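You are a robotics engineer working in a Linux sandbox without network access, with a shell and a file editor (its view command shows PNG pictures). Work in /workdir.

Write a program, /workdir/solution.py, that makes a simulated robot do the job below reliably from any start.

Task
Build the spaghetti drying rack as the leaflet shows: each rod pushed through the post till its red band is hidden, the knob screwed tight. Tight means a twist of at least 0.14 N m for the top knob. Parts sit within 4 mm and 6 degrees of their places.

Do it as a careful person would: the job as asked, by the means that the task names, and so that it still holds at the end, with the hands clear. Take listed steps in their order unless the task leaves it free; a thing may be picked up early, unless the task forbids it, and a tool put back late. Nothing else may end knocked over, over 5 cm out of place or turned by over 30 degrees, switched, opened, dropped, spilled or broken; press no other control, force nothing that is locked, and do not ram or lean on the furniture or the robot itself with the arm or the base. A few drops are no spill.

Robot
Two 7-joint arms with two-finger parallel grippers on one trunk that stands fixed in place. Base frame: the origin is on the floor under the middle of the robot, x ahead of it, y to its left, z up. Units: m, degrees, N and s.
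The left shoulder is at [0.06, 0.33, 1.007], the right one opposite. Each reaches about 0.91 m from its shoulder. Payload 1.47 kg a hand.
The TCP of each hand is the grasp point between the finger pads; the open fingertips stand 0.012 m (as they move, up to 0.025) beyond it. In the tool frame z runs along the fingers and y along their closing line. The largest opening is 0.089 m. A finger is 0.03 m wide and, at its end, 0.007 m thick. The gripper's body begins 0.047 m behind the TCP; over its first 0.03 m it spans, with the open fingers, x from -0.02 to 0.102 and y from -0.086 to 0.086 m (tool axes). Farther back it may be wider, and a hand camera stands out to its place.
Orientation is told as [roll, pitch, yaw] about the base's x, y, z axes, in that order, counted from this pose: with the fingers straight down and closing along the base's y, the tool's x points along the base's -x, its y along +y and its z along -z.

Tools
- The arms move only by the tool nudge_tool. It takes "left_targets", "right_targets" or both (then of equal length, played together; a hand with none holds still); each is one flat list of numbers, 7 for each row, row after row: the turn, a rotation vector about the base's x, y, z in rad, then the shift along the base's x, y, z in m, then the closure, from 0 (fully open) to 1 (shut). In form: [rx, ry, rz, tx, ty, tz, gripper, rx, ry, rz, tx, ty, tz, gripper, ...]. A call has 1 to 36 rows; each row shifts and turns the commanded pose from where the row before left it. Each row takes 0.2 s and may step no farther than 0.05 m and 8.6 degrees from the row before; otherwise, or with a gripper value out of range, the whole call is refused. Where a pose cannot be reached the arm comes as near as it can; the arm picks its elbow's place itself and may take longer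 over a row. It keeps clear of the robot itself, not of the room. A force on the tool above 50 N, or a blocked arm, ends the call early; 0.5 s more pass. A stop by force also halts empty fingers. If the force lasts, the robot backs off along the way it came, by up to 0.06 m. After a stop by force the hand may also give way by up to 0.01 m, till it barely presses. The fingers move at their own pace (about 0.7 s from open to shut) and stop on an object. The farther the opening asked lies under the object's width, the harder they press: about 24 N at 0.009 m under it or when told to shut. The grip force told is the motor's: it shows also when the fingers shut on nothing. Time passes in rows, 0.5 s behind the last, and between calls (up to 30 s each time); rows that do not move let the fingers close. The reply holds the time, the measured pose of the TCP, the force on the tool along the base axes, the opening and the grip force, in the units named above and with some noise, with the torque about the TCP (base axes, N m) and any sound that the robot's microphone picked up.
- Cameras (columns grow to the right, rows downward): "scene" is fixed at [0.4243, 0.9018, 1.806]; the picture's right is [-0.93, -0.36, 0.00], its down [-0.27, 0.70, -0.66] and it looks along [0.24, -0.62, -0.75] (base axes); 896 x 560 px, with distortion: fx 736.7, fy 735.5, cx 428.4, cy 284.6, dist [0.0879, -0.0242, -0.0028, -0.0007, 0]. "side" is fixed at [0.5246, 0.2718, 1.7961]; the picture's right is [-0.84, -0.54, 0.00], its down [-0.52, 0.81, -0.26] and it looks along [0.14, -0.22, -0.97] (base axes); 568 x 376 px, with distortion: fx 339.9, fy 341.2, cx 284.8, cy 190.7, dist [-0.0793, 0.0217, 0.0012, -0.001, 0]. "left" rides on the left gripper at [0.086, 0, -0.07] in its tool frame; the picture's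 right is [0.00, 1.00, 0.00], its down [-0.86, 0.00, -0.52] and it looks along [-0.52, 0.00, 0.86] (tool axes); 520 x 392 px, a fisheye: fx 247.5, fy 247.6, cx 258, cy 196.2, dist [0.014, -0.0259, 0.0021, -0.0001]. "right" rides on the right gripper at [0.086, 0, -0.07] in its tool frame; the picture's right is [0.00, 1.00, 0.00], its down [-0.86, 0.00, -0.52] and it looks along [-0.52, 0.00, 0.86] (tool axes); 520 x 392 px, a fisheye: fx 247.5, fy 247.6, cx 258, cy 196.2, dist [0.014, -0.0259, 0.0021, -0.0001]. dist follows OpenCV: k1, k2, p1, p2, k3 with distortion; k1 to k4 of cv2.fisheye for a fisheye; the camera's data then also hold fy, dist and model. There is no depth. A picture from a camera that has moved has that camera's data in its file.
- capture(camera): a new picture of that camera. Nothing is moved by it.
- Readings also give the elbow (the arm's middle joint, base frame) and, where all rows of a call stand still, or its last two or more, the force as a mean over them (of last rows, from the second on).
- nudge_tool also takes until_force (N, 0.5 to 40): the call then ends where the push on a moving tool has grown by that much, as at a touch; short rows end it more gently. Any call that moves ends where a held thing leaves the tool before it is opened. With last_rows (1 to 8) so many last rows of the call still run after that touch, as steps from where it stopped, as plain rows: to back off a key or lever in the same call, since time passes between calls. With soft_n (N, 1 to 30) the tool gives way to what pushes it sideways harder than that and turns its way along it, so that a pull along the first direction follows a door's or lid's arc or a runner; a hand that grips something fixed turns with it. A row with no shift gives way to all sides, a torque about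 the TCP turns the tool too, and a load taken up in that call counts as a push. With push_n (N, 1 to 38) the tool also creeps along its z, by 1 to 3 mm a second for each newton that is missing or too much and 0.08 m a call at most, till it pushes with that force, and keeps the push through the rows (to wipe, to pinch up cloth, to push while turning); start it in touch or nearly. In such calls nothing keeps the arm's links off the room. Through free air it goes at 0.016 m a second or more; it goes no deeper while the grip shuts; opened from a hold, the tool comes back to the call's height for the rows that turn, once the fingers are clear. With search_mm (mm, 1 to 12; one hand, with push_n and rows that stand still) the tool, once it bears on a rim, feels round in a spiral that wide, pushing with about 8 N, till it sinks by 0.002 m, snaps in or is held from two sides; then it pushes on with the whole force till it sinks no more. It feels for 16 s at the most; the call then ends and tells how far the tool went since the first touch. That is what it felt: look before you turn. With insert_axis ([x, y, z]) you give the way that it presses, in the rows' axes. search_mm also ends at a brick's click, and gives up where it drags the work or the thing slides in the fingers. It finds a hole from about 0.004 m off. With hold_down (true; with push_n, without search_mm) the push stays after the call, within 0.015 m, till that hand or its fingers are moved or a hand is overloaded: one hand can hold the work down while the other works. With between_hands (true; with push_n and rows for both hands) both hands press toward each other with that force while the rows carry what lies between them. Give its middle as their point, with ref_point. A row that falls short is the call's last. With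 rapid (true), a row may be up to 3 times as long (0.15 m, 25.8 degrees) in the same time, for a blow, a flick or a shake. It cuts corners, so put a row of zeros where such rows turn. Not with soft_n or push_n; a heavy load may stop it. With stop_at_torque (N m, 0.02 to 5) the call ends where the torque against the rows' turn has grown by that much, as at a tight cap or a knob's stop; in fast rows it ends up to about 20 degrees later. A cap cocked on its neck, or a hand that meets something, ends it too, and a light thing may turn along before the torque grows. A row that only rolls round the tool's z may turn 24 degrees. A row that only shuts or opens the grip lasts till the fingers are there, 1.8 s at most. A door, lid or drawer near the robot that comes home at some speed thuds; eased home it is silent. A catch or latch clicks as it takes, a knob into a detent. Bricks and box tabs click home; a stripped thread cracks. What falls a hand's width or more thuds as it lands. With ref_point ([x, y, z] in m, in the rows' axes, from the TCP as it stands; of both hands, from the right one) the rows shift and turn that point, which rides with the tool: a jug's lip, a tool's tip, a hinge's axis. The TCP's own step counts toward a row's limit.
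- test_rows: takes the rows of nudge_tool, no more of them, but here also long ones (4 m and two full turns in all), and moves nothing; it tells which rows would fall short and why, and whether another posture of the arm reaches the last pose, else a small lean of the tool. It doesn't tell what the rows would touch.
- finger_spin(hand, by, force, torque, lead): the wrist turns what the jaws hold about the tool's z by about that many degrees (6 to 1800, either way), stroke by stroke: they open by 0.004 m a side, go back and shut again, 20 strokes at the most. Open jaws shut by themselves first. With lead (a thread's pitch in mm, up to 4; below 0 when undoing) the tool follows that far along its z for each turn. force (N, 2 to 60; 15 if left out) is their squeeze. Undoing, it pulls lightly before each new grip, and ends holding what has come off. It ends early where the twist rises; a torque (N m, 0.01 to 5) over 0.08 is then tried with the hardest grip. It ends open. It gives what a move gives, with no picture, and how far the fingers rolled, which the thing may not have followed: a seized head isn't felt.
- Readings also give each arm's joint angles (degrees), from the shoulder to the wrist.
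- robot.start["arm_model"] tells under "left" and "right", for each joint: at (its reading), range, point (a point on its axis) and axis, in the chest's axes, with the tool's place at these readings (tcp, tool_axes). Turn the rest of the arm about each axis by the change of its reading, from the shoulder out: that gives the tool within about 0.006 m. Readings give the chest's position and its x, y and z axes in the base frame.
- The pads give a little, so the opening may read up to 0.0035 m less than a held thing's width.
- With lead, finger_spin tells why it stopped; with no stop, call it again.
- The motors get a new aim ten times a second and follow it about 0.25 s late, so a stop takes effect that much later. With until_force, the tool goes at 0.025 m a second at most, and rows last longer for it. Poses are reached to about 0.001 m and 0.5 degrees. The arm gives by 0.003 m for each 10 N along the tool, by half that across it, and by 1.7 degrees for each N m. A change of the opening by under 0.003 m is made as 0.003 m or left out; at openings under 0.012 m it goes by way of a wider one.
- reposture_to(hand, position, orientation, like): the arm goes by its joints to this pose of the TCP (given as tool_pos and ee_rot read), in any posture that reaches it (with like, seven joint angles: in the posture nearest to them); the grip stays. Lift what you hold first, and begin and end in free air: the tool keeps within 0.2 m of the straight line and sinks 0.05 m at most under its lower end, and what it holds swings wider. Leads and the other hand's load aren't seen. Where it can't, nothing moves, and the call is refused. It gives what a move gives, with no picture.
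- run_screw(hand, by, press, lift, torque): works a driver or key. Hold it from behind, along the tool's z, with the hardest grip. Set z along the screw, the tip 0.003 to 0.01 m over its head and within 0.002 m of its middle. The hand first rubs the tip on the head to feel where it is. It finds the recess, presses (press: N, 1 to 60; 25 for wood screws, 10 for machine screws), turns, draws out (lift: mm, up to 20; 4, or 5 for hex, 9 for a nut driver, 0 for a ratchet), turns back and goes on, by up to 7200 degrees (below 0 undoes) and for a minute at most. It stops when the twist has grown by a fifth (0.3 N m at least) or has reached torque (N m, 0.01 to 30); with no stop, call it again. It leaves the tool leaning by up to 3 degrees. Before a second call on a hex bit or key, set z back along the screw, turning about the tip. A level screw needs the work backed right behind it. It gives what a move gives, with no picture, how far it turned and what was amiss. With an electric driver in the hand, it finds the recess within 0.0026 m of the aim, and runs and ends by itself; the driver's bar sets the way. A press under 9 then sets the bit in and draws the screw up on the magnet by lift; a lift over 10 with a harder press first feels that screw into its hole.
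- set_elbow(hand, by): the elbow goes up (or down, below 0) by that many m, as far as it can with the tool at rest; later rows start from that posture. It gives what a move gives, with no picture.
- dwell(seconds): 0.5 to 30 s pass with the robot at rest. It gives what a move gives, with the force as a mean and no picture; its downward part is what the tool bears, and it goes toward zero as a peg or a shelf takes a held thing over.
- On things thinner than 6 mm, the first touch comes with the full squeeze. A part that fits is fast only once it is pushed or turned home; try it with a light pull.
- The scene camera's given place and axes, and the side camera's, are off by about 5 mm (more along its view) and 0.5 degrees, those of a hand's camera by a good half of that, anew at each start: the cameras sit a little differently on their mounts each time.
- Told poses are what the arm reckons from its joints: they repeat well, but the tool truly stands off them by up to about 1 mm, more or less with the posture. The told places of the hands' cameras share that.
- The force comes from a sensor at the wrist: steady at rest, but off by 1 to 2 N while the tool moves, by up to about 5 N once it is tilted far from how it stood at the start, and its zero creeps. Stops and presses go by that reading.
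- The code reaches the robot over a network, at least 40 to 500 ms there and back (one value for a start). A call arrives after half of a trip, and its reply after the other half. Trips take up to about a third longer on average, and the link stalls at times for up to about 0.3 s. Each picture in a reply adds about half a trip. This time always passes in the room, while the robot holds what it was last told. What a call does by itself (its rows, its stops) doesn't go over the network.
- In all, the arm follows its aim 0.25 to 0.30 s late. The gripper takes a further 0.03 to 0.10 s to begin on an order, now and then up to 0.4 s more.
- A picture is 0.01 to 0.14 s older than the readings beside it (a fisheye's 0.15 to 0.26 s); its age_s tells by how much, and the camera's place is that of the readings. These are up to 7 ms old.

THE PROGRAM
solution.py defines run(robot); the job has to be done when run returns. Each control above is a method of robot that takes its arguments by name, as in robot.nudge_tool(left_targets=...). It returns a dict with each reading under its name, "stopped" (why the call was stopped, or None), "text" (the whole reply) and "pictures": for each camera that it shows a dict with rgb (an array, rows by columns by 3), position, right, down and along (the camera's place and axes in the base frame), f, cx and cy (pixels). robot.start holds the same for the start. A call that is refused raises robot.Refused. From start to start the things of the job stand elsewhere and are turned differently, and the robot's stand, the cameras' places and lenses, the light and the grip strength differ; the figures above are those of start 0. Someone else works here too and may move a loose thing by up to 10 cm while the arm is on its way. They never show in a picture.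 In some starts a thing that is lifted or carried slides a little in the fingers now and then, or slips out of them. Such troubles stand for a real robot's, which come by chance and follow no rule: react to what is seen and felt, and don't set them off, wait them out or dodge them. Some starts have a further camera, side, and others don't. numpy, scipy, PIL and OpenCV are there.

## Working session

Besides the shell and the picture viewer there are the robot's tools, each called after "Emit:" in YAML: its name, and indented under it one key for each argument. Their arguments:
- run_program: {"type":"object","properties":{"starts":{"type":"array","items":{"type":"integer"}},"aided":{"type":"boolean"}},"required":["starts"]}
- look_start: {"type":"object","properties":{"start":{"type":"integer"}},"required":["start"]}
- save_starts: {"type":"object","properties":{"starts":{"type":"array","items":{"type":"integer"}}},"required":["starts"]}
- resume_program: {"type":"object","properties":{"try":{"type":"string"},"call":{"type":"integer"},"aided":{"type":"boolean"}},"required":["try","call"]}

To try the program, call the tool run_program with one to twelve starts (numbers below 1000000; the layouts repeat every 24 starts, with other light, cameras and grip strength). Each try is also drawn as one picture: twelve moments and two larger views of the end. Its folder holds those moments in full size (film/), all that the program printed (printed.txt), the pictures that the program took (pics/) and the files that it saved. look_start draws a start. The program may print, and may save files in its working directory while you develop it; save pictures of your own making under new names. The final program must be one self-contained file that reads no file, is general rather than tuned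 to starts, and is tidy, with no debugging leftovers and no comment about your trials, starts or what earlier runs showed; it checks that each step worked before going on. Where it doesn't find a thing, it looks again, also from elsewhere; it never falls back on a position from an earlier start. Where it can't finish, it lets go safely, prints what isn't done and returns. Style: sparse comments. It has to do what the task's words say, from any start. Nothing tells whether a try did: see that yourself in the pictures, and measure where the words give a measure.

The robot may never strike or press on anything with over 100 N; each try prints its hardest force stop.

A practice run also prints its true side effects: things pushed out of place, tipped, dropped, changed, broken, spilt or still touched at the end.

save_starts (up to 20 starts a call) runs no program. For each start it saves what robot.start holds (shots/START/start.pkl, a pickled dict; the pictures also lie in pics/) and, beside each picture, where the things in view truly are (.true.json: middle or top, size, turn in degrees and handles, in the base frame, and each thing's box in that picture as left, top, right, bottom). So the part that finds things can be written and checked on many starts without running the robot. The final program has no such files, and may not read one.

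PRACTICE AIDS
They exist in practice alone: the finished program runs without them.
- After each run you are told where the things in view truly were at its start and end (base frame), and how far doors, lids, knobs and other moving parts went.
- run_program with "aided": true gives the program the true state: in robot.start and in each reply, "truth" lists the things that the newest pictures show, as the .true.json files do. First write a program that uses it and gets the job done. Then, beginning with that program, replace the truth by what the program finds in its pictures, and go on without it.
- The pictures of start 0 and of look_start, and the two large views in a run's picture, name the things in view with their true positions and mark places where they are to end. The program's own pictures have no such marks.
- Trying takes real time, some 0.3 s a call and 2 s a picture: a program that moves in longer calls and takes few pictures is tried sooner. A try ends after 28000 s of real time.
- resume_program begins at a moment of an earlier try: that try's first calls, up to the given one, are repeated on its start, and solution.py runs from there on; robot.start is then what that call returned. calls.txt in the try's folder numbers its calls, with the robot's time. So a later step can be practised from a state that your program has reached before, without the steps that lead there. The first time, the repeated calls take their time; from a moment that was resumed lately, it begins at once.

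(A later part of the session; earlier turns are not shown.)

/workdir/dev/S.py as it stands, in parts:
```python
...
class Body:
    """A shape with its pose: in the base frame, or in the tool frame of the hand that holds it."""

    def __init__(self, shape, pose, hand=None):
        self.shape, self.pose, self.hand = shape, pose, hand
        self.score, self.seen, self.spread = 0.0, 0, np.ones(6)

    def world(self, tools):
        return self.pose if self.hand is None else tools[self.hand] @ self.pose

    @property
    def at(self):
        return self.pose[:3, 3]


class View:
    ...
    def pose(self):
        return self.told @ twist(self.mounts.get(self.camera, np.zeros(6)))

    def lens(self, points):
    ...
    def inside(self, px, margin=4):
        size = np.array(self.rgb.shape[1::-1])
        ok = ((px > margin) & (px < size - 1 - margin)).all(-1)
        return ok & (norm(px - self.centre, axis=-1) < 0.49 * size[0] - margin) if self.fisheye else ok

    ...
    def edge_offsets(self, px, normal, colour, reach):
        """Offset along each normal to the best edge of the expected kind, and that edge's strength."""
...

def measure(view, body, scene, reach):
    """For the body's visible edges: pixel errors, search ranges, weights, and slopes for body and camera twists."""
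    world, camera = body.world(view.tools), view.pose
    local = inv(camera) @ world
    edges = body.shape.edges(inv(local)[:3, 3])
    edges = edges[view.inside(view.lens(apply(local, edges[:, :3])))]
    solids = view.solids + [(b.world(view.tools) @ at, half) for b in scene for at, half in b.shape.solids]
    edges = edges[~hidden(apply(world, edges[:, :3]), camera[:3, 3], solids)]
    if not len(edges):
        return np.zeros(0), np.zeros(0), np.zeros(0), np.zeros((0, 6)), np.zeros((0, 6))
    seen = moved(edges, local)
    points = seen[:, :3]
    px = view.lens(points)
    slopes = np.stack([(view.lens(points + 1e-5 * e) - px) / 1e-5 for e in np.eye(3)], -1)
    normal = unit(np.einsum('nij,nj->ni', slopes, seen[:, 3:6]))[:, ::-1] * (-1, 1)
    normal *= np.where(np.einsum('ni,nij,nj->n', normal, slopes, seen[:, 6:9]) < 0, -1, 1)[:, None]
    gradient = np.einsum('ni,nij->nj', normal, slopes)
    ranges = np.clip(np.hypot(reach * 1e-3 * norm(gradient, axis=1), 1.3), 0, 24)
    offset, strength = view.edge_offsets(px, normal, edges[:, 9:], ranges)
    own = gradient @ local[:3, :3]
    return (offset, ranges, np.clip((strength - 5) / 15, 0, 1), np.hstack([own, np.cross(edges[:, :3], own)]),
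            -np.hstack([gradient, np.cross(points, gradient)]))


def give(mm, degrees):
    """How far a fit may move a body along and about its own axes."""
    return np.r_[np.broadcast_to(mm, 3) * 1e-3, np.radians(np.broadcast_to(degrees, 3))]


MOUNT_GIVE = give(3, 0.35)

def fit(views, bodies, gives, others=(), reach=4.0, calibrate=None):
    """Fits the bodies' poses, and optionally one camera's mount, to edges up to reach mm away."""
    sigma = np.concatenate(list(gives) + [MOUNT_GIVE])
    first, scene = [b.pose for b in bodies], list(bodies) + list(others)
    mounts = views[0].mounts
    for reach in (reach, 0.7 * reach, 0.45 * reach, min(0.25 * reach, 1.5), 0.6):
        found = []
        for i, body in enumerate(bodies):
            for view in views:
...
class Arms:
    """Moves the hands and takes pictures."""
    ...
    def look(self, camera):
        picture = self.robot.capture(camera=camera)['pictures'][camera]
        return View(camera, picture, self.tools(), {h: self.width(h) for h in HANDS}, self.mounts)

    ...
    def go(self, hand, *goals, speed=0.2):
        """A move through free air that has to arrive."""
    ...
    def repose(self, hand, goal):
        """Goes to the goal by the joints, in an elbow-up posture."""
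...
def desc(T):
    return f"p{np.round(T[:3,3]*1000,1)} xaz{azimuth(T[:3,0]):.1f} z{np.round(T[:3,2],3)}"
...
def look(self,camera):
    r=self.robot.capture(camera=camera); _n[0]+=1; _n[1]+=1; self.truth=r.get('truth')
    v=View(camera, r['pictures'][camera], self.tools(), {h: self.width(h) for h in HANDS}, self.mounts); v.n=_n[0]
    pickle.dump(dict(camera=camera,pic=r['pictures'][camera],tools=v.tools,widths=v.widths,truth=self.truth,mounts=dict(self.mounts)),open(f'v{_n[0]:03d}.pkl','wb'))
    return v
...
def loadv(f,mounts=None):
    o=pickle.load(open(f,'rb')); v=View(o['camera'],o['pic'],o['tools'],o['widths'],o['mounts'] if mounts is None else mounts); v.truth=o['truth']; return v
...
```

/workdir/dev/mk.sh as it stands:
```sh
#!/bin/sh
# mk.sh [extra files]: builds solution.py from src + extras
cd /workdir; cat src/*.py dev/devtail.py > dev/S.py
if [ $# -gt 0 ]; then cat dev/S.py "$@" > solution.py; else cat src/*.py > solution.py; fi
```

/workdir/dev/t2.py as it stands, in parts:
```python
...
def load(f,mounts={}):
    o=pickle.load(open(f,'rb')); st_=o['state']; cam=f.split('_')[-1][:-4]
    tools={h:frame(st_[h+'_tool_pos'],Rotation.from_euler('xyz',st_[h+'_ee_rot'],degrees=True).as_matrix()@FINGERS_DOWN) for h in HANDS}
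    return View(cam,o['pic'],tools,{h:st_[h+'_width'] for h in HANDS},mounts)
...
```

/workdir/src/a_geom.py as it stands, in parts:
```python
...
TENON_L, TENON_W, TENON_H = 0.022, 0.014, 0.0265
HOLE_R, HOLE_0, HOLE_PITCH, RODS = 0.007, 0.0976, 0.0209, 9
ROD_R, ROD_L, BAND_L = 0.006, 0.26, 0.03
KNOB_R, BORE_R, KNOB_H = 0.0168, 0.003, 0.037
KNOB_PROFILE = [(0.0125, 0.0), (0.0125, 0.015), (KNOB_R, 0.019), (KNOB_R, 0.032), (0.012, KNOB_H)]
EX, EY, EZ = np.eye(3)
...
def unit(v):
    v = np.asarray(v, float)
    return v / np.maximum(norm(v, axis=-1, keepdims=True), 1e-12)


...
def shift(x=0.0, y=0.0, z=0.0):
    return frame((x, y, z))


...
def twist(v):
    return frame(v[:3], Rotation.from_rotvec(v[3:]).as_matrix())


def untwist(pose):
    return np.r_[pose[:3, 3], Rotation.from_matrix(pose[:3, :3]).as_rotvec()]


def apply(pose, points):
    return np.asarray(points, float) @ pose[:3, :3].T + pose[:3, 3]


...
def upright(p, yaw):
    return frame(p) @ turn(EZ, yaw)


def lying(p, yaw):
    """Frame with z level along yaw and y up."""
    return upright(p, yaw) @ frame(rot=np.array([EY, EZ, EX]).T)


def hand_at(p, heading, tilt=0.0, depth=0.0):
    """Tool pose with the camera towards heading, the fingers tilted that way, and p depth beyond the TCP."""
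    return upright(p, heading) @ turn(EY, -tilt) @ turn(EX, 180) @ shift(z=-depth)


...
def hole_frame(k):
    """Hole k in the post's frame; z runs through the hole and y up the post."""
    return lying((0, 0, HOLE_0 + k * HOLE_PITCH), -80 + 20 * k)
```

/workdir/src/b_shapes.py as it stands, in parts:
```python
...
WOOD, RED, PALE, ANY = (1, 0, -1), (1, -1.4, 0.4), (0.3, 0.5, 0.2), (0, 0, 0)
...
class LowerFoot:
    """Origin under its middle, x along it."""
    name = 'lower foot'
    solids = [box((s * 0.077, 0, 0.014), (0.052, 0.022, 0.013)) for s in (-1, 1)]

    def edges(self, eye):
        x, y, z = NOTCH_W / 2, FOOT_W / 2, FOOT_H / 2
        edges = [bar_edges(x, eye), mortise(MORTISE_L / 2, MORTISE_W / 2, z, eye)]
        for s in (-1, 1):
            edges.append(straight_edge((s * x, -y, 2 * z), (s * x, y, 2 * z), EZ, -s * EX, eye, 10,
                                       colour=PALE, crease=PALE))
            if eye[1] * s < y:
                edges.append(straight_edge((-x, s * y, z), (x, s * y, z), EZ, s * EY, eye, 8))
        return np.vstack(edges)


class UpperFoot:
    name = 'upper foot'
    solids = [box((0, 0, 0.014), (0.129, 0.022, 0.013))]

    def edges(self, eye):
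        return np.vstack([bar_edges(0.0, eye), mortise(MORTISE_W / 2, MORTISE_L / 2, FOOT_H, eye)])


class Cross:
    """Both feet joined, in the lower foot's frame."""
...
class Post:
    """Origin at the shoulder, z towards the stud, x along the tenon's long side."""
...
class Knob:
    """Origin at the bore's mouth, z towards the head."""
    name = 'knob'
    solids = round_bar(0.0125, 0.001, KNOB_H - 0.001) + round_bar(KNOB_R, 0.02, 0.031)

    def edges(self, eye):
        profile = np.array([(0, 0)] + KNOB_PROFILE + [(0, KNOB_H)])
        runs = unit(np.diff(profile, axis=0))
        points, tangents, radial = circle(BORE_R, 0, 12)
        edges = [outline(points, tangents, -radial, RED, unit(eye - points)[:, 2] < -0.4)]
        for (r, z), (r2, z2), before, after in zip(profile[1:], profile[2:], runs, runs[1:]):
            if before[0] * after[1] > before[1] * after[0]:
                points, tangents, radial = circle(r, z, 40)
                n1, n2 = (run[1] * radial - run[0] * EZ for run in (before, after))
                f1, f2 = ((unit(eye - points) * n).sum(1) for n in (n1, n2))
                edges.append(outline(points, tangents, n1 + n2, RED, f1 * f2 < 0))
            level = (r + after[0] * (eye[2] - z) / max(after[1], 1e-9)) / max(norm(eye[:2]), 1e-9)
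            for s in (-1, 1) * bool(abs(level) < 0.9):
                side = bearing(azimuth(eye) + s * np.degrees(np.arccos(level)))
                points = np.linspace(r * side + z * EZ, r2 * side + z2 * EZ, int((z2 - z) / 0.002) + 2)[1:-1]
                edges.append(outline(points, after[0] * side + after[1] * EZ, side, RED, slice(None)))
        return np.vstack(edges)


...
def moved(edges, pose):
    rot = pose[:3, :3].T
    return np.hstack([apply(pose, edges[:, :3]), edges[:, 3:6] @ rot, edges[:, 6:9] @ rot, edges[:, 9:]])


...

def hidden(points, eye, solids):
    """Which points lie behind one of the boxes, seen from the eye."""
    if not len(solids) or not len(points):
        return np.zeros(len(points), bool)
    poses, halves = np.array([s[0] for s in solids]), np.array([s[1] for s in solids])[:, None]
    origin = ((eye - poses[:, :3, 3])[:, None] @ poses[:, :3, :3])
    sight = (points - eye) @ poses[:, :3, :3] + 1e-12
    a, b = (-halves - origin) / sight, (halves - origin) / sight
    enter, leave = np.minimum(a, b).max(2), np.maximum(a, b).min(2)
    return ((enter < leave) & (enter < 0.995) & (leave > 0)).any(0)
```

View /workdir/dev/v/a.png

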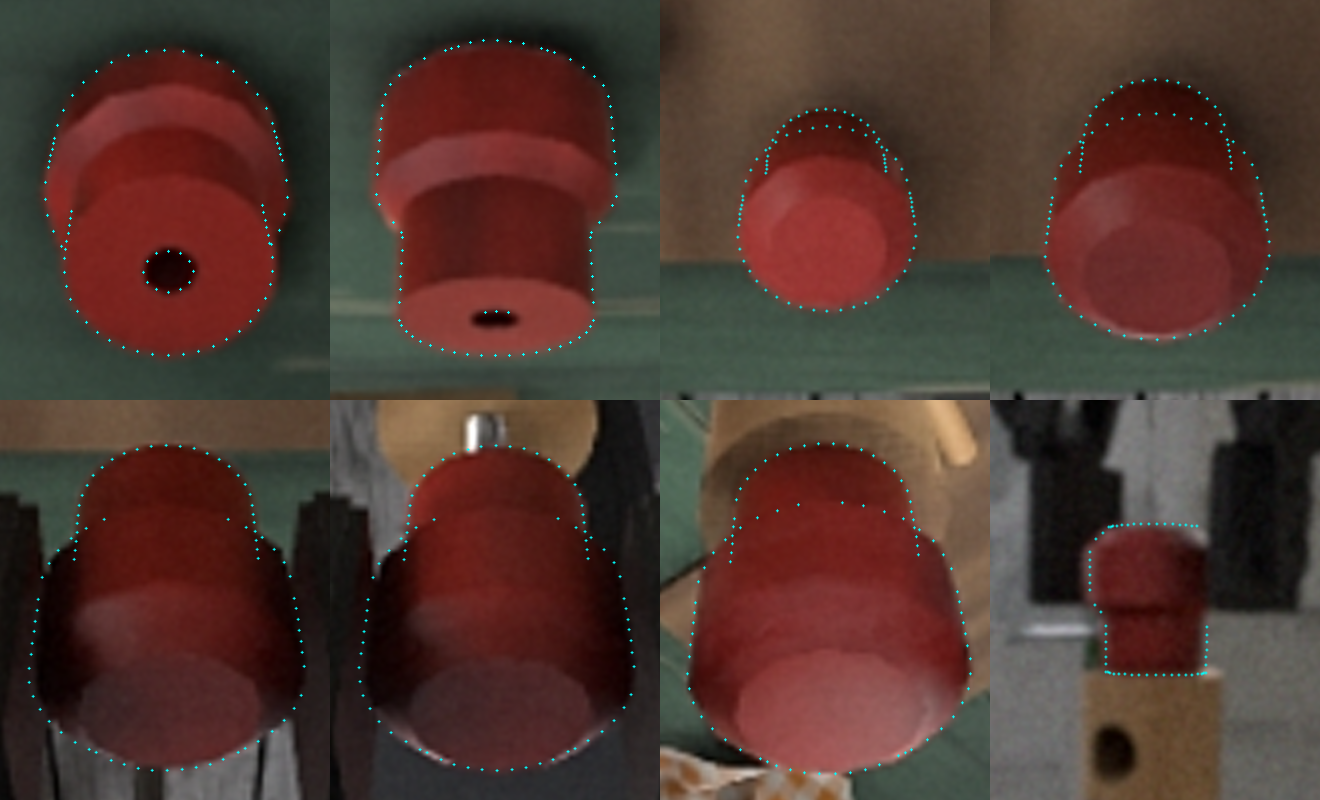

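```bash
cd /workdir && python3 - <<'EOF'
s=open('src/a_geom.py').read()
s=s.replace("[(0.0125, 0.0), (0.0125, 0.015), (KNOB_R, 0.019), (KNOB_R, 0.032), (0.012, KNOB_H)]","[(0.013, 0.0), (0.013, 0.015), (KNOB_R, 0.0185), (KNOB_R, 0.032), (0.012, KNOB_H)]")
s=s.replace("return lying((0, 0, HOLE_0 + k * HOLE_PITCH), -80 + 20 * k)","return lying((0, 0, HOLE_0 + k * HOLE_PITCH), HOLE_YAW + k * HOLE_TURN)")
s=s.replace("HOLE_R, HOLE_0, HOLE_PITCH, RODS = 0.007, 0.0976, 0.0209, 9","HOLE_R, HOLE_0, HOLE_PITCH, HOLE_YAW, HOLE_TURN, RODS = 0.007, 0.098, 0.021, -80, 20, 9")
open('src/a_geom.py','w').write(s)
s=open('src/b_shapes.py').read()
i=s.index("def hidden(")
s=s[:i]+'''def first_hit(points, eye, solids):
    """Where the line of sight to each point meets a box: under 1 before the point, over 1 behind it."""
    if not len(solids) or not len(points):
        return np.full(len(points), np.inf)
    poses, halves = np.array([s[0] for s in solids]), np.array([s[1] for s in solids])[:, None]
    origin = (eye - poses[:, :3, 3])[:, None] @ poses[:, :3, :3]
    sight = (points - eye) @ poses[:, :3, :3] + 1e-12
    a, b = (-halves - origin) / sight, (halves - origin) / sight
    enter, leave = np.minimum(a, b).max(2), np.maximum(a, b).min(2)
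    return np.where((enter < leave) & (leave > 0), enter, np.inf).min(0)


def hidden(points, eye, solids):
    return first_hit(points, eye, solids) < 0.995
'''
s=s.replace("""    name = 'knob'
""","""    name, colour = 'knob', RED
""")
for n in ("'lower foot'","'upper foot'","'feet'","'post'","'rod'","'rack'"): s=s.replace(f"    name = {n}\n",f"    name, colour = {n}, WOOD\n")
open('src/b_shapes.py','w').write(s)
s=open('src/c_fit.py').read()
i=s.index("def measure("); j=s.index("def give(")
s=s[:i]+'''def measure(view, body, scene, reach):
    """For the body's visible edges: pixel errors, search ranges, strengths, worths, and slopes for twists."""
    world, camera = body.world(view.tools), view.pose
    local, eye = inv(camera) @ world, camera[:3, 3]
    edges = body.shape.edges(inv(local)[:3, 3])
    edges = edges[view.inside(view.lens(apply(local, edges[:, :3])))]
    points = apply(world, edges[:, :3])
    alike = first_hit(points, eye, [s for b in scene if b.shape.colour == body.shape.colour for s in b.solids(view)])
    unlike = view.solids + [s for b in scene if b.shape.colour != body.shape.colour for s in b.solids(view)]
    visible = (alike > 0.995) & ~hidden(points, eye, unlike)
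    if not visible.any():
        return *np.zeros((4, 0)), *np.zeros((2, 0, 6))
    edges = edges[visible]
    faint = np.isfinite(alike[visible]) & (edges[:, 9:] == body.shape.colour).all(1)
    seen = moved(edges, local)
    points = seen[:, :3]
    px = view.lens(points)
    slopes = np.stack([(view.lens(points + 1e-5 * e) - px) / 1e-5 for e in np.eye(3)], -1)
    normal = unit(np.einsum('nij,nj->ni', slopes, seen[:, 3:6]))[:, ::-1] * (-1, 1)
    normal *= np.where(np.einsum('ni,nij,nj->n', normal, slopes, seen[:, 6:9]) < 0, -1, 1)[:, None]
    gradient = np.einsum('ni,nij->nj', normal, slopes)
    ranges = np.clip(np.hypot(reach * 1e-3 * norm(gradient, axis=1), 1.3), 0, 24)
    offset, strength = view.edge_offsets(px, normal, edges[:, 9:] * ~faint[:, None], ranges)
    own = gradient @ local[:3, :3]
    return (offset, ranges, np.clip((strength - 5) / 15, 0, 1), np.where(faint, 0.25, 1.0),
            np.hstack([own, np.cross(edges[:, :3], own)]), -np.hstack([gradient, np.cross(points, gradient)]))


'''+s[j:]
s=s.replace("""    @property
    def at(self):""","""    def solids(self, view):
        world = self.world(view.tools)
        return [(world @ at, half) for at, half in self.shape.solids]

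    @property
    def at(self):""")
i=s.index("def fit(")
s=s[:i]+'''def fit(views, bodies, gives, others=(), reach=4.0, calibrate=()):
    """Fits the bodies' poses, and the mounts of the cameras named, to edges up to reach mm away."""
    sigma = np.concatenate(list(gives) + [MOUNT_GIVE] * len(calibrate))
    first, scene = [b.pose for b in bodies], list(bodies) + [b for b in others if b not in bodies]
    mounts = views[0].mounts
    for reach in (reach, 0.7 * reach, 0.45 * reach, min(0.25 * reach, 1.5), 0.6):
        found = []
        for i, body in enumerate(bodies):
            for view in views:
                *numbers, own, camera = measure(view, body, scene, reach)
                rows = np.zeros((len(own), len(sigma) // 6, 6))
                rows[:, i] = own
                if view.camera in calibrate:
                    rows[:, len(bodies) + calibrate.index(view.camera)] = camera
                found.append((*numbers, np.full(len(own), i), rows.reshape(len(own), len(sigma))))
        error, ranges, strength, worth, owner, slopes = map(np.concatenate, zip(*found))
        state = np.concatenate([untwist(inv(a) @ b.pose) for a, b in zip(first, bodies)]
                               + [mounts[c] for c in calibrate])
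        change = np.zeros(len(sigma))
        for scale in (1.0, 0.7, 0.5, 0.35, 0.35):
            w = strength * worth / (1 + ((error - slopes @ change) / (scale * ranges)) ** 2) ** 2
            information = slopes.T @ (w[:, None] * slopes) + np.diag(sigma ** -2.0)
            change = np.linalg.solve(information, slopes.T @ (w * error) - state / sigma ** 2)
        for body, step in zip(bodies, change.reshape(-1, 6)):
            body.pose = body.pose @ twist(step)
        for camera, step in zip(calibrate, change.reshape(-1, 6)[len(bodies):]):
            mounts[camera] = mounts[camera] + step
    good = worth * np.sqrt(strength) * np.exp(-0.5 * ((error - slopes @ change) / (0.6 * ranges)) ** 2)
    spreads = np.sqrt(np.diag(inv(information))).reshape(-1, 6)
    for i, body in enumerate(bodies):
        body.seen = float(worth[owner == i].sum())
        body.score = float(good[owner == i].sum() / max(body.seen, 20))
        body.spread = spreads[i]
'''
open('src/c_fit.py','w').write(s)
EOF
cat > dev/t8.py <<'EOF'
import sys; sys.path.insert(0,'/workdir/dev')
import S
from t2 import *
import glob
m24={'left':np.array([-2.47,1.94,2.11,.06,.02,2.85])/1000}
LV=lambda r,*n:[loadv(glob.glob(f'/workdir/runs/{r}*/v{i:03d}.pkl')[0]) for i in n]
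sets=[]
sets.append(([load(f'/workdir/runs/005_start24/p{n}_left.pkl',m24) for n in (0,4,5,6,7,8)],lying((.5662,.421,.767),0),False))
sets.append((LV('010',1,2),lying((.5663,.4206,.767),0),False))
sets.append((LV('014',2,3,4,5,6,7),upright((.6064,.104,.768),170),True))
sets.append((LV('015',2),upright((.6064,.104,.768),170),True))
sets.append((LV('012',1,2),upright((.607,.082,.768),77),True))
sets.append((LV('012',3),upright((.611,.085,.768),170),True))
def ev(show=False):
    tot=0; ims=[]
    for vs,p,seated in sets:
        K=Body(Post(seated=seated),p); X=Body(Cross(),p@shift(z=-.028))
        fit(vs,[K,X] if seated else [K],[give((2,2,1),(1,1,3)),give((3,3,1),(.1,.1,3))][:1+seated],reach=3); tot+=K.score
        if show:
            print(desc(K.pose),apply(K.pose,(0,0,.285)),K.pose[:3,0],K.score,K.seen, desc(X.pose) if seated else '')
    return tot
ev(True)
names=['HOLE_R','HOLE_0','HOLE_PITCH','HOLE_YAW','HOLE_TURN','POST_H','POST_R']
par=np.array([getattr(S,n) for n in names],float); sc=np.array([.0005,.001,.0002,2,.4,.001,.0003])
def setp(p):
    for n,x in zip(names,p): setattr(S,n,x)
best=ev()
for step in (1,.5,.25):
    for i in range(len(par)):
        for sg in (1,-1):
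            while True:
                q=par.copy(); q[i]+=sg*step*sc[i]; setp(q); e=ev()
                if e>best: best,par=e,q
                else: break
setp(par); print(dict(zip(names,par)),best); ev(True)
EOF
sh dev/mk.sh; python3 dev/t8.py
```

```text
p[566.1 421.  766.9] xaz90.0 z[1.    0.    0.002] [0.8511 0.421  0.7676] [-0.0002  0.9997  0.0259] 0.7851089508270888 943.0 
p[565.6 420.6 766.4] xaz89.9 z[ 1.    -0.002 -0.001] [0.8506 0.4199 0.766 ] [0.0024 0.9994 0.0344] 0.8756747507974697 323.0 
p[606.4 104.6 767.8] xaz170.0 z[ 0.    -0.007  1.   ] [0.6064 0.1027 1.0528] [-0.9849  0.1734  0.0012] 0.7425162013481053 550.25 p[606.7 104.6 739.4] xaz170.9 z[-0. -0.  1.]
p[606.4 105.2 767.5] xaz170.2 z[0.    0.003 1.   ] [0.6064 0.106  1.0525] [-0.9855  0.1697 -0.0004] 0.7421168915457852 181.75 p[606.6 105.1 740.2] xaz170.8 z[-0. -0.  1.]
p[607.3  82.8 768.4] xaz77.4 z[ 0.003 -0.003  1.   ] [0.6081 0.082  1.0534] [0.2189 0.9757 0.002 ] 0.7487995279124452 131.0 p[608.1  82.1 740. ] xaz76.6 z[ 0. -0.  1.]
p[611.4  85.2 768.6] xaz170.1 z[-0.002 -0.002  1.   ] [0.6108 0.0846 1.0536] [-0.9852  0.1717 -0.0017] 0.8676435949163618 106.0 p[611.3  85.6 739.8] xaz172.0 z[-0.  0.  1.]
{'HOLE_R': np.float64(0.007), 'HOLE_0': np.float64(0.09775), 'HOLE_PITCH': np.float64(0.021), 'HOLE_YAW': np.float64(-79.0), 'HOLE_TURN': np.float64(19.8), 'POST_H': np.float64(0.285), 'POST_R': np.float64(0.018075)} 4.775248944210034
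p[566.1 421.  767. ] xaz90.0 z[ 1.    -0.     0.002] [0.8511 0.421  0.7676] [0.0001 0.9997 0.0229] 0.7854441909368183 939.0 
p[565.7 420.7 766.3] xaz89.8 z[ 1.    -0.003 -0.004] [0.8507 0.4199 0.7652] [0.003  0.9997 0.0238] 0.8756475286143538 322.0 
p[606.2 104.9 767.9] xaz170.0 z[ 0.    -0.008  1.   ] [0.6064 0.1027 1.0529] [-0.9849  0.1731  0.0017] 0.7505509191353378 552.0 p[606.7 104.6 739.4] xaz170.9 z[-0. -0.  1.]
p[606.2 105.2 767.6] xaz170.2 z[0.001 0.005 1.   ] [0.6064 0.1065 1.0526] [-0.9854  0.1704 -0.0001] 0.7537031070450636 181.75 p[606.6 105.1 740.2] xaz170.8 z[-0. -0.  1.]
p[607.4  82.8 768.3] xaz77.5 z[ 0.003 -0.003  1.   ] [0.6083 0.082  1.0533] [0.2156 0.9765 0.0019] 0.7463205914508001 131.0 p[608.1  82.1 740. ] xaz76.6 z[ 0. -0.  1.]
p[611.4  85.  768.3] xaz170.6 z[-0.002 -0.003  1.   ] [0.6108 0.0843 1.0533] [-0.9867  0.1625 -0.0016] 0.8635826070276601 106.0 p[611.3  85.6 739.8] xaz172.0 z[-0.  0.  1.]
```

```bash
cd /workdir && cat > dev/x8.py <<'EOF'

def run(robot):
    A=Arms(robot); L,Rr='left','right'
    A.repose(Rr,hand_at((.5,-.24,1.02),0,25)); A.repose(L,hand_at((.5,.24,1.02),0,25))
    A.look(L); A.look(Rr); A.look('scene')
    A.go(L,hand_at((.58,.40,.93),-25,20)); A.look(L)
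    A.go(L,hand_at((.60,.12,.92),20,10)); A.look(L)
    A.go(Rr,hand_at((.58,-.32,.92),20,20)); A.look(Rr)
EOF
sh dev/mk.sh dev/x8.py
```

```text
(no output)
```

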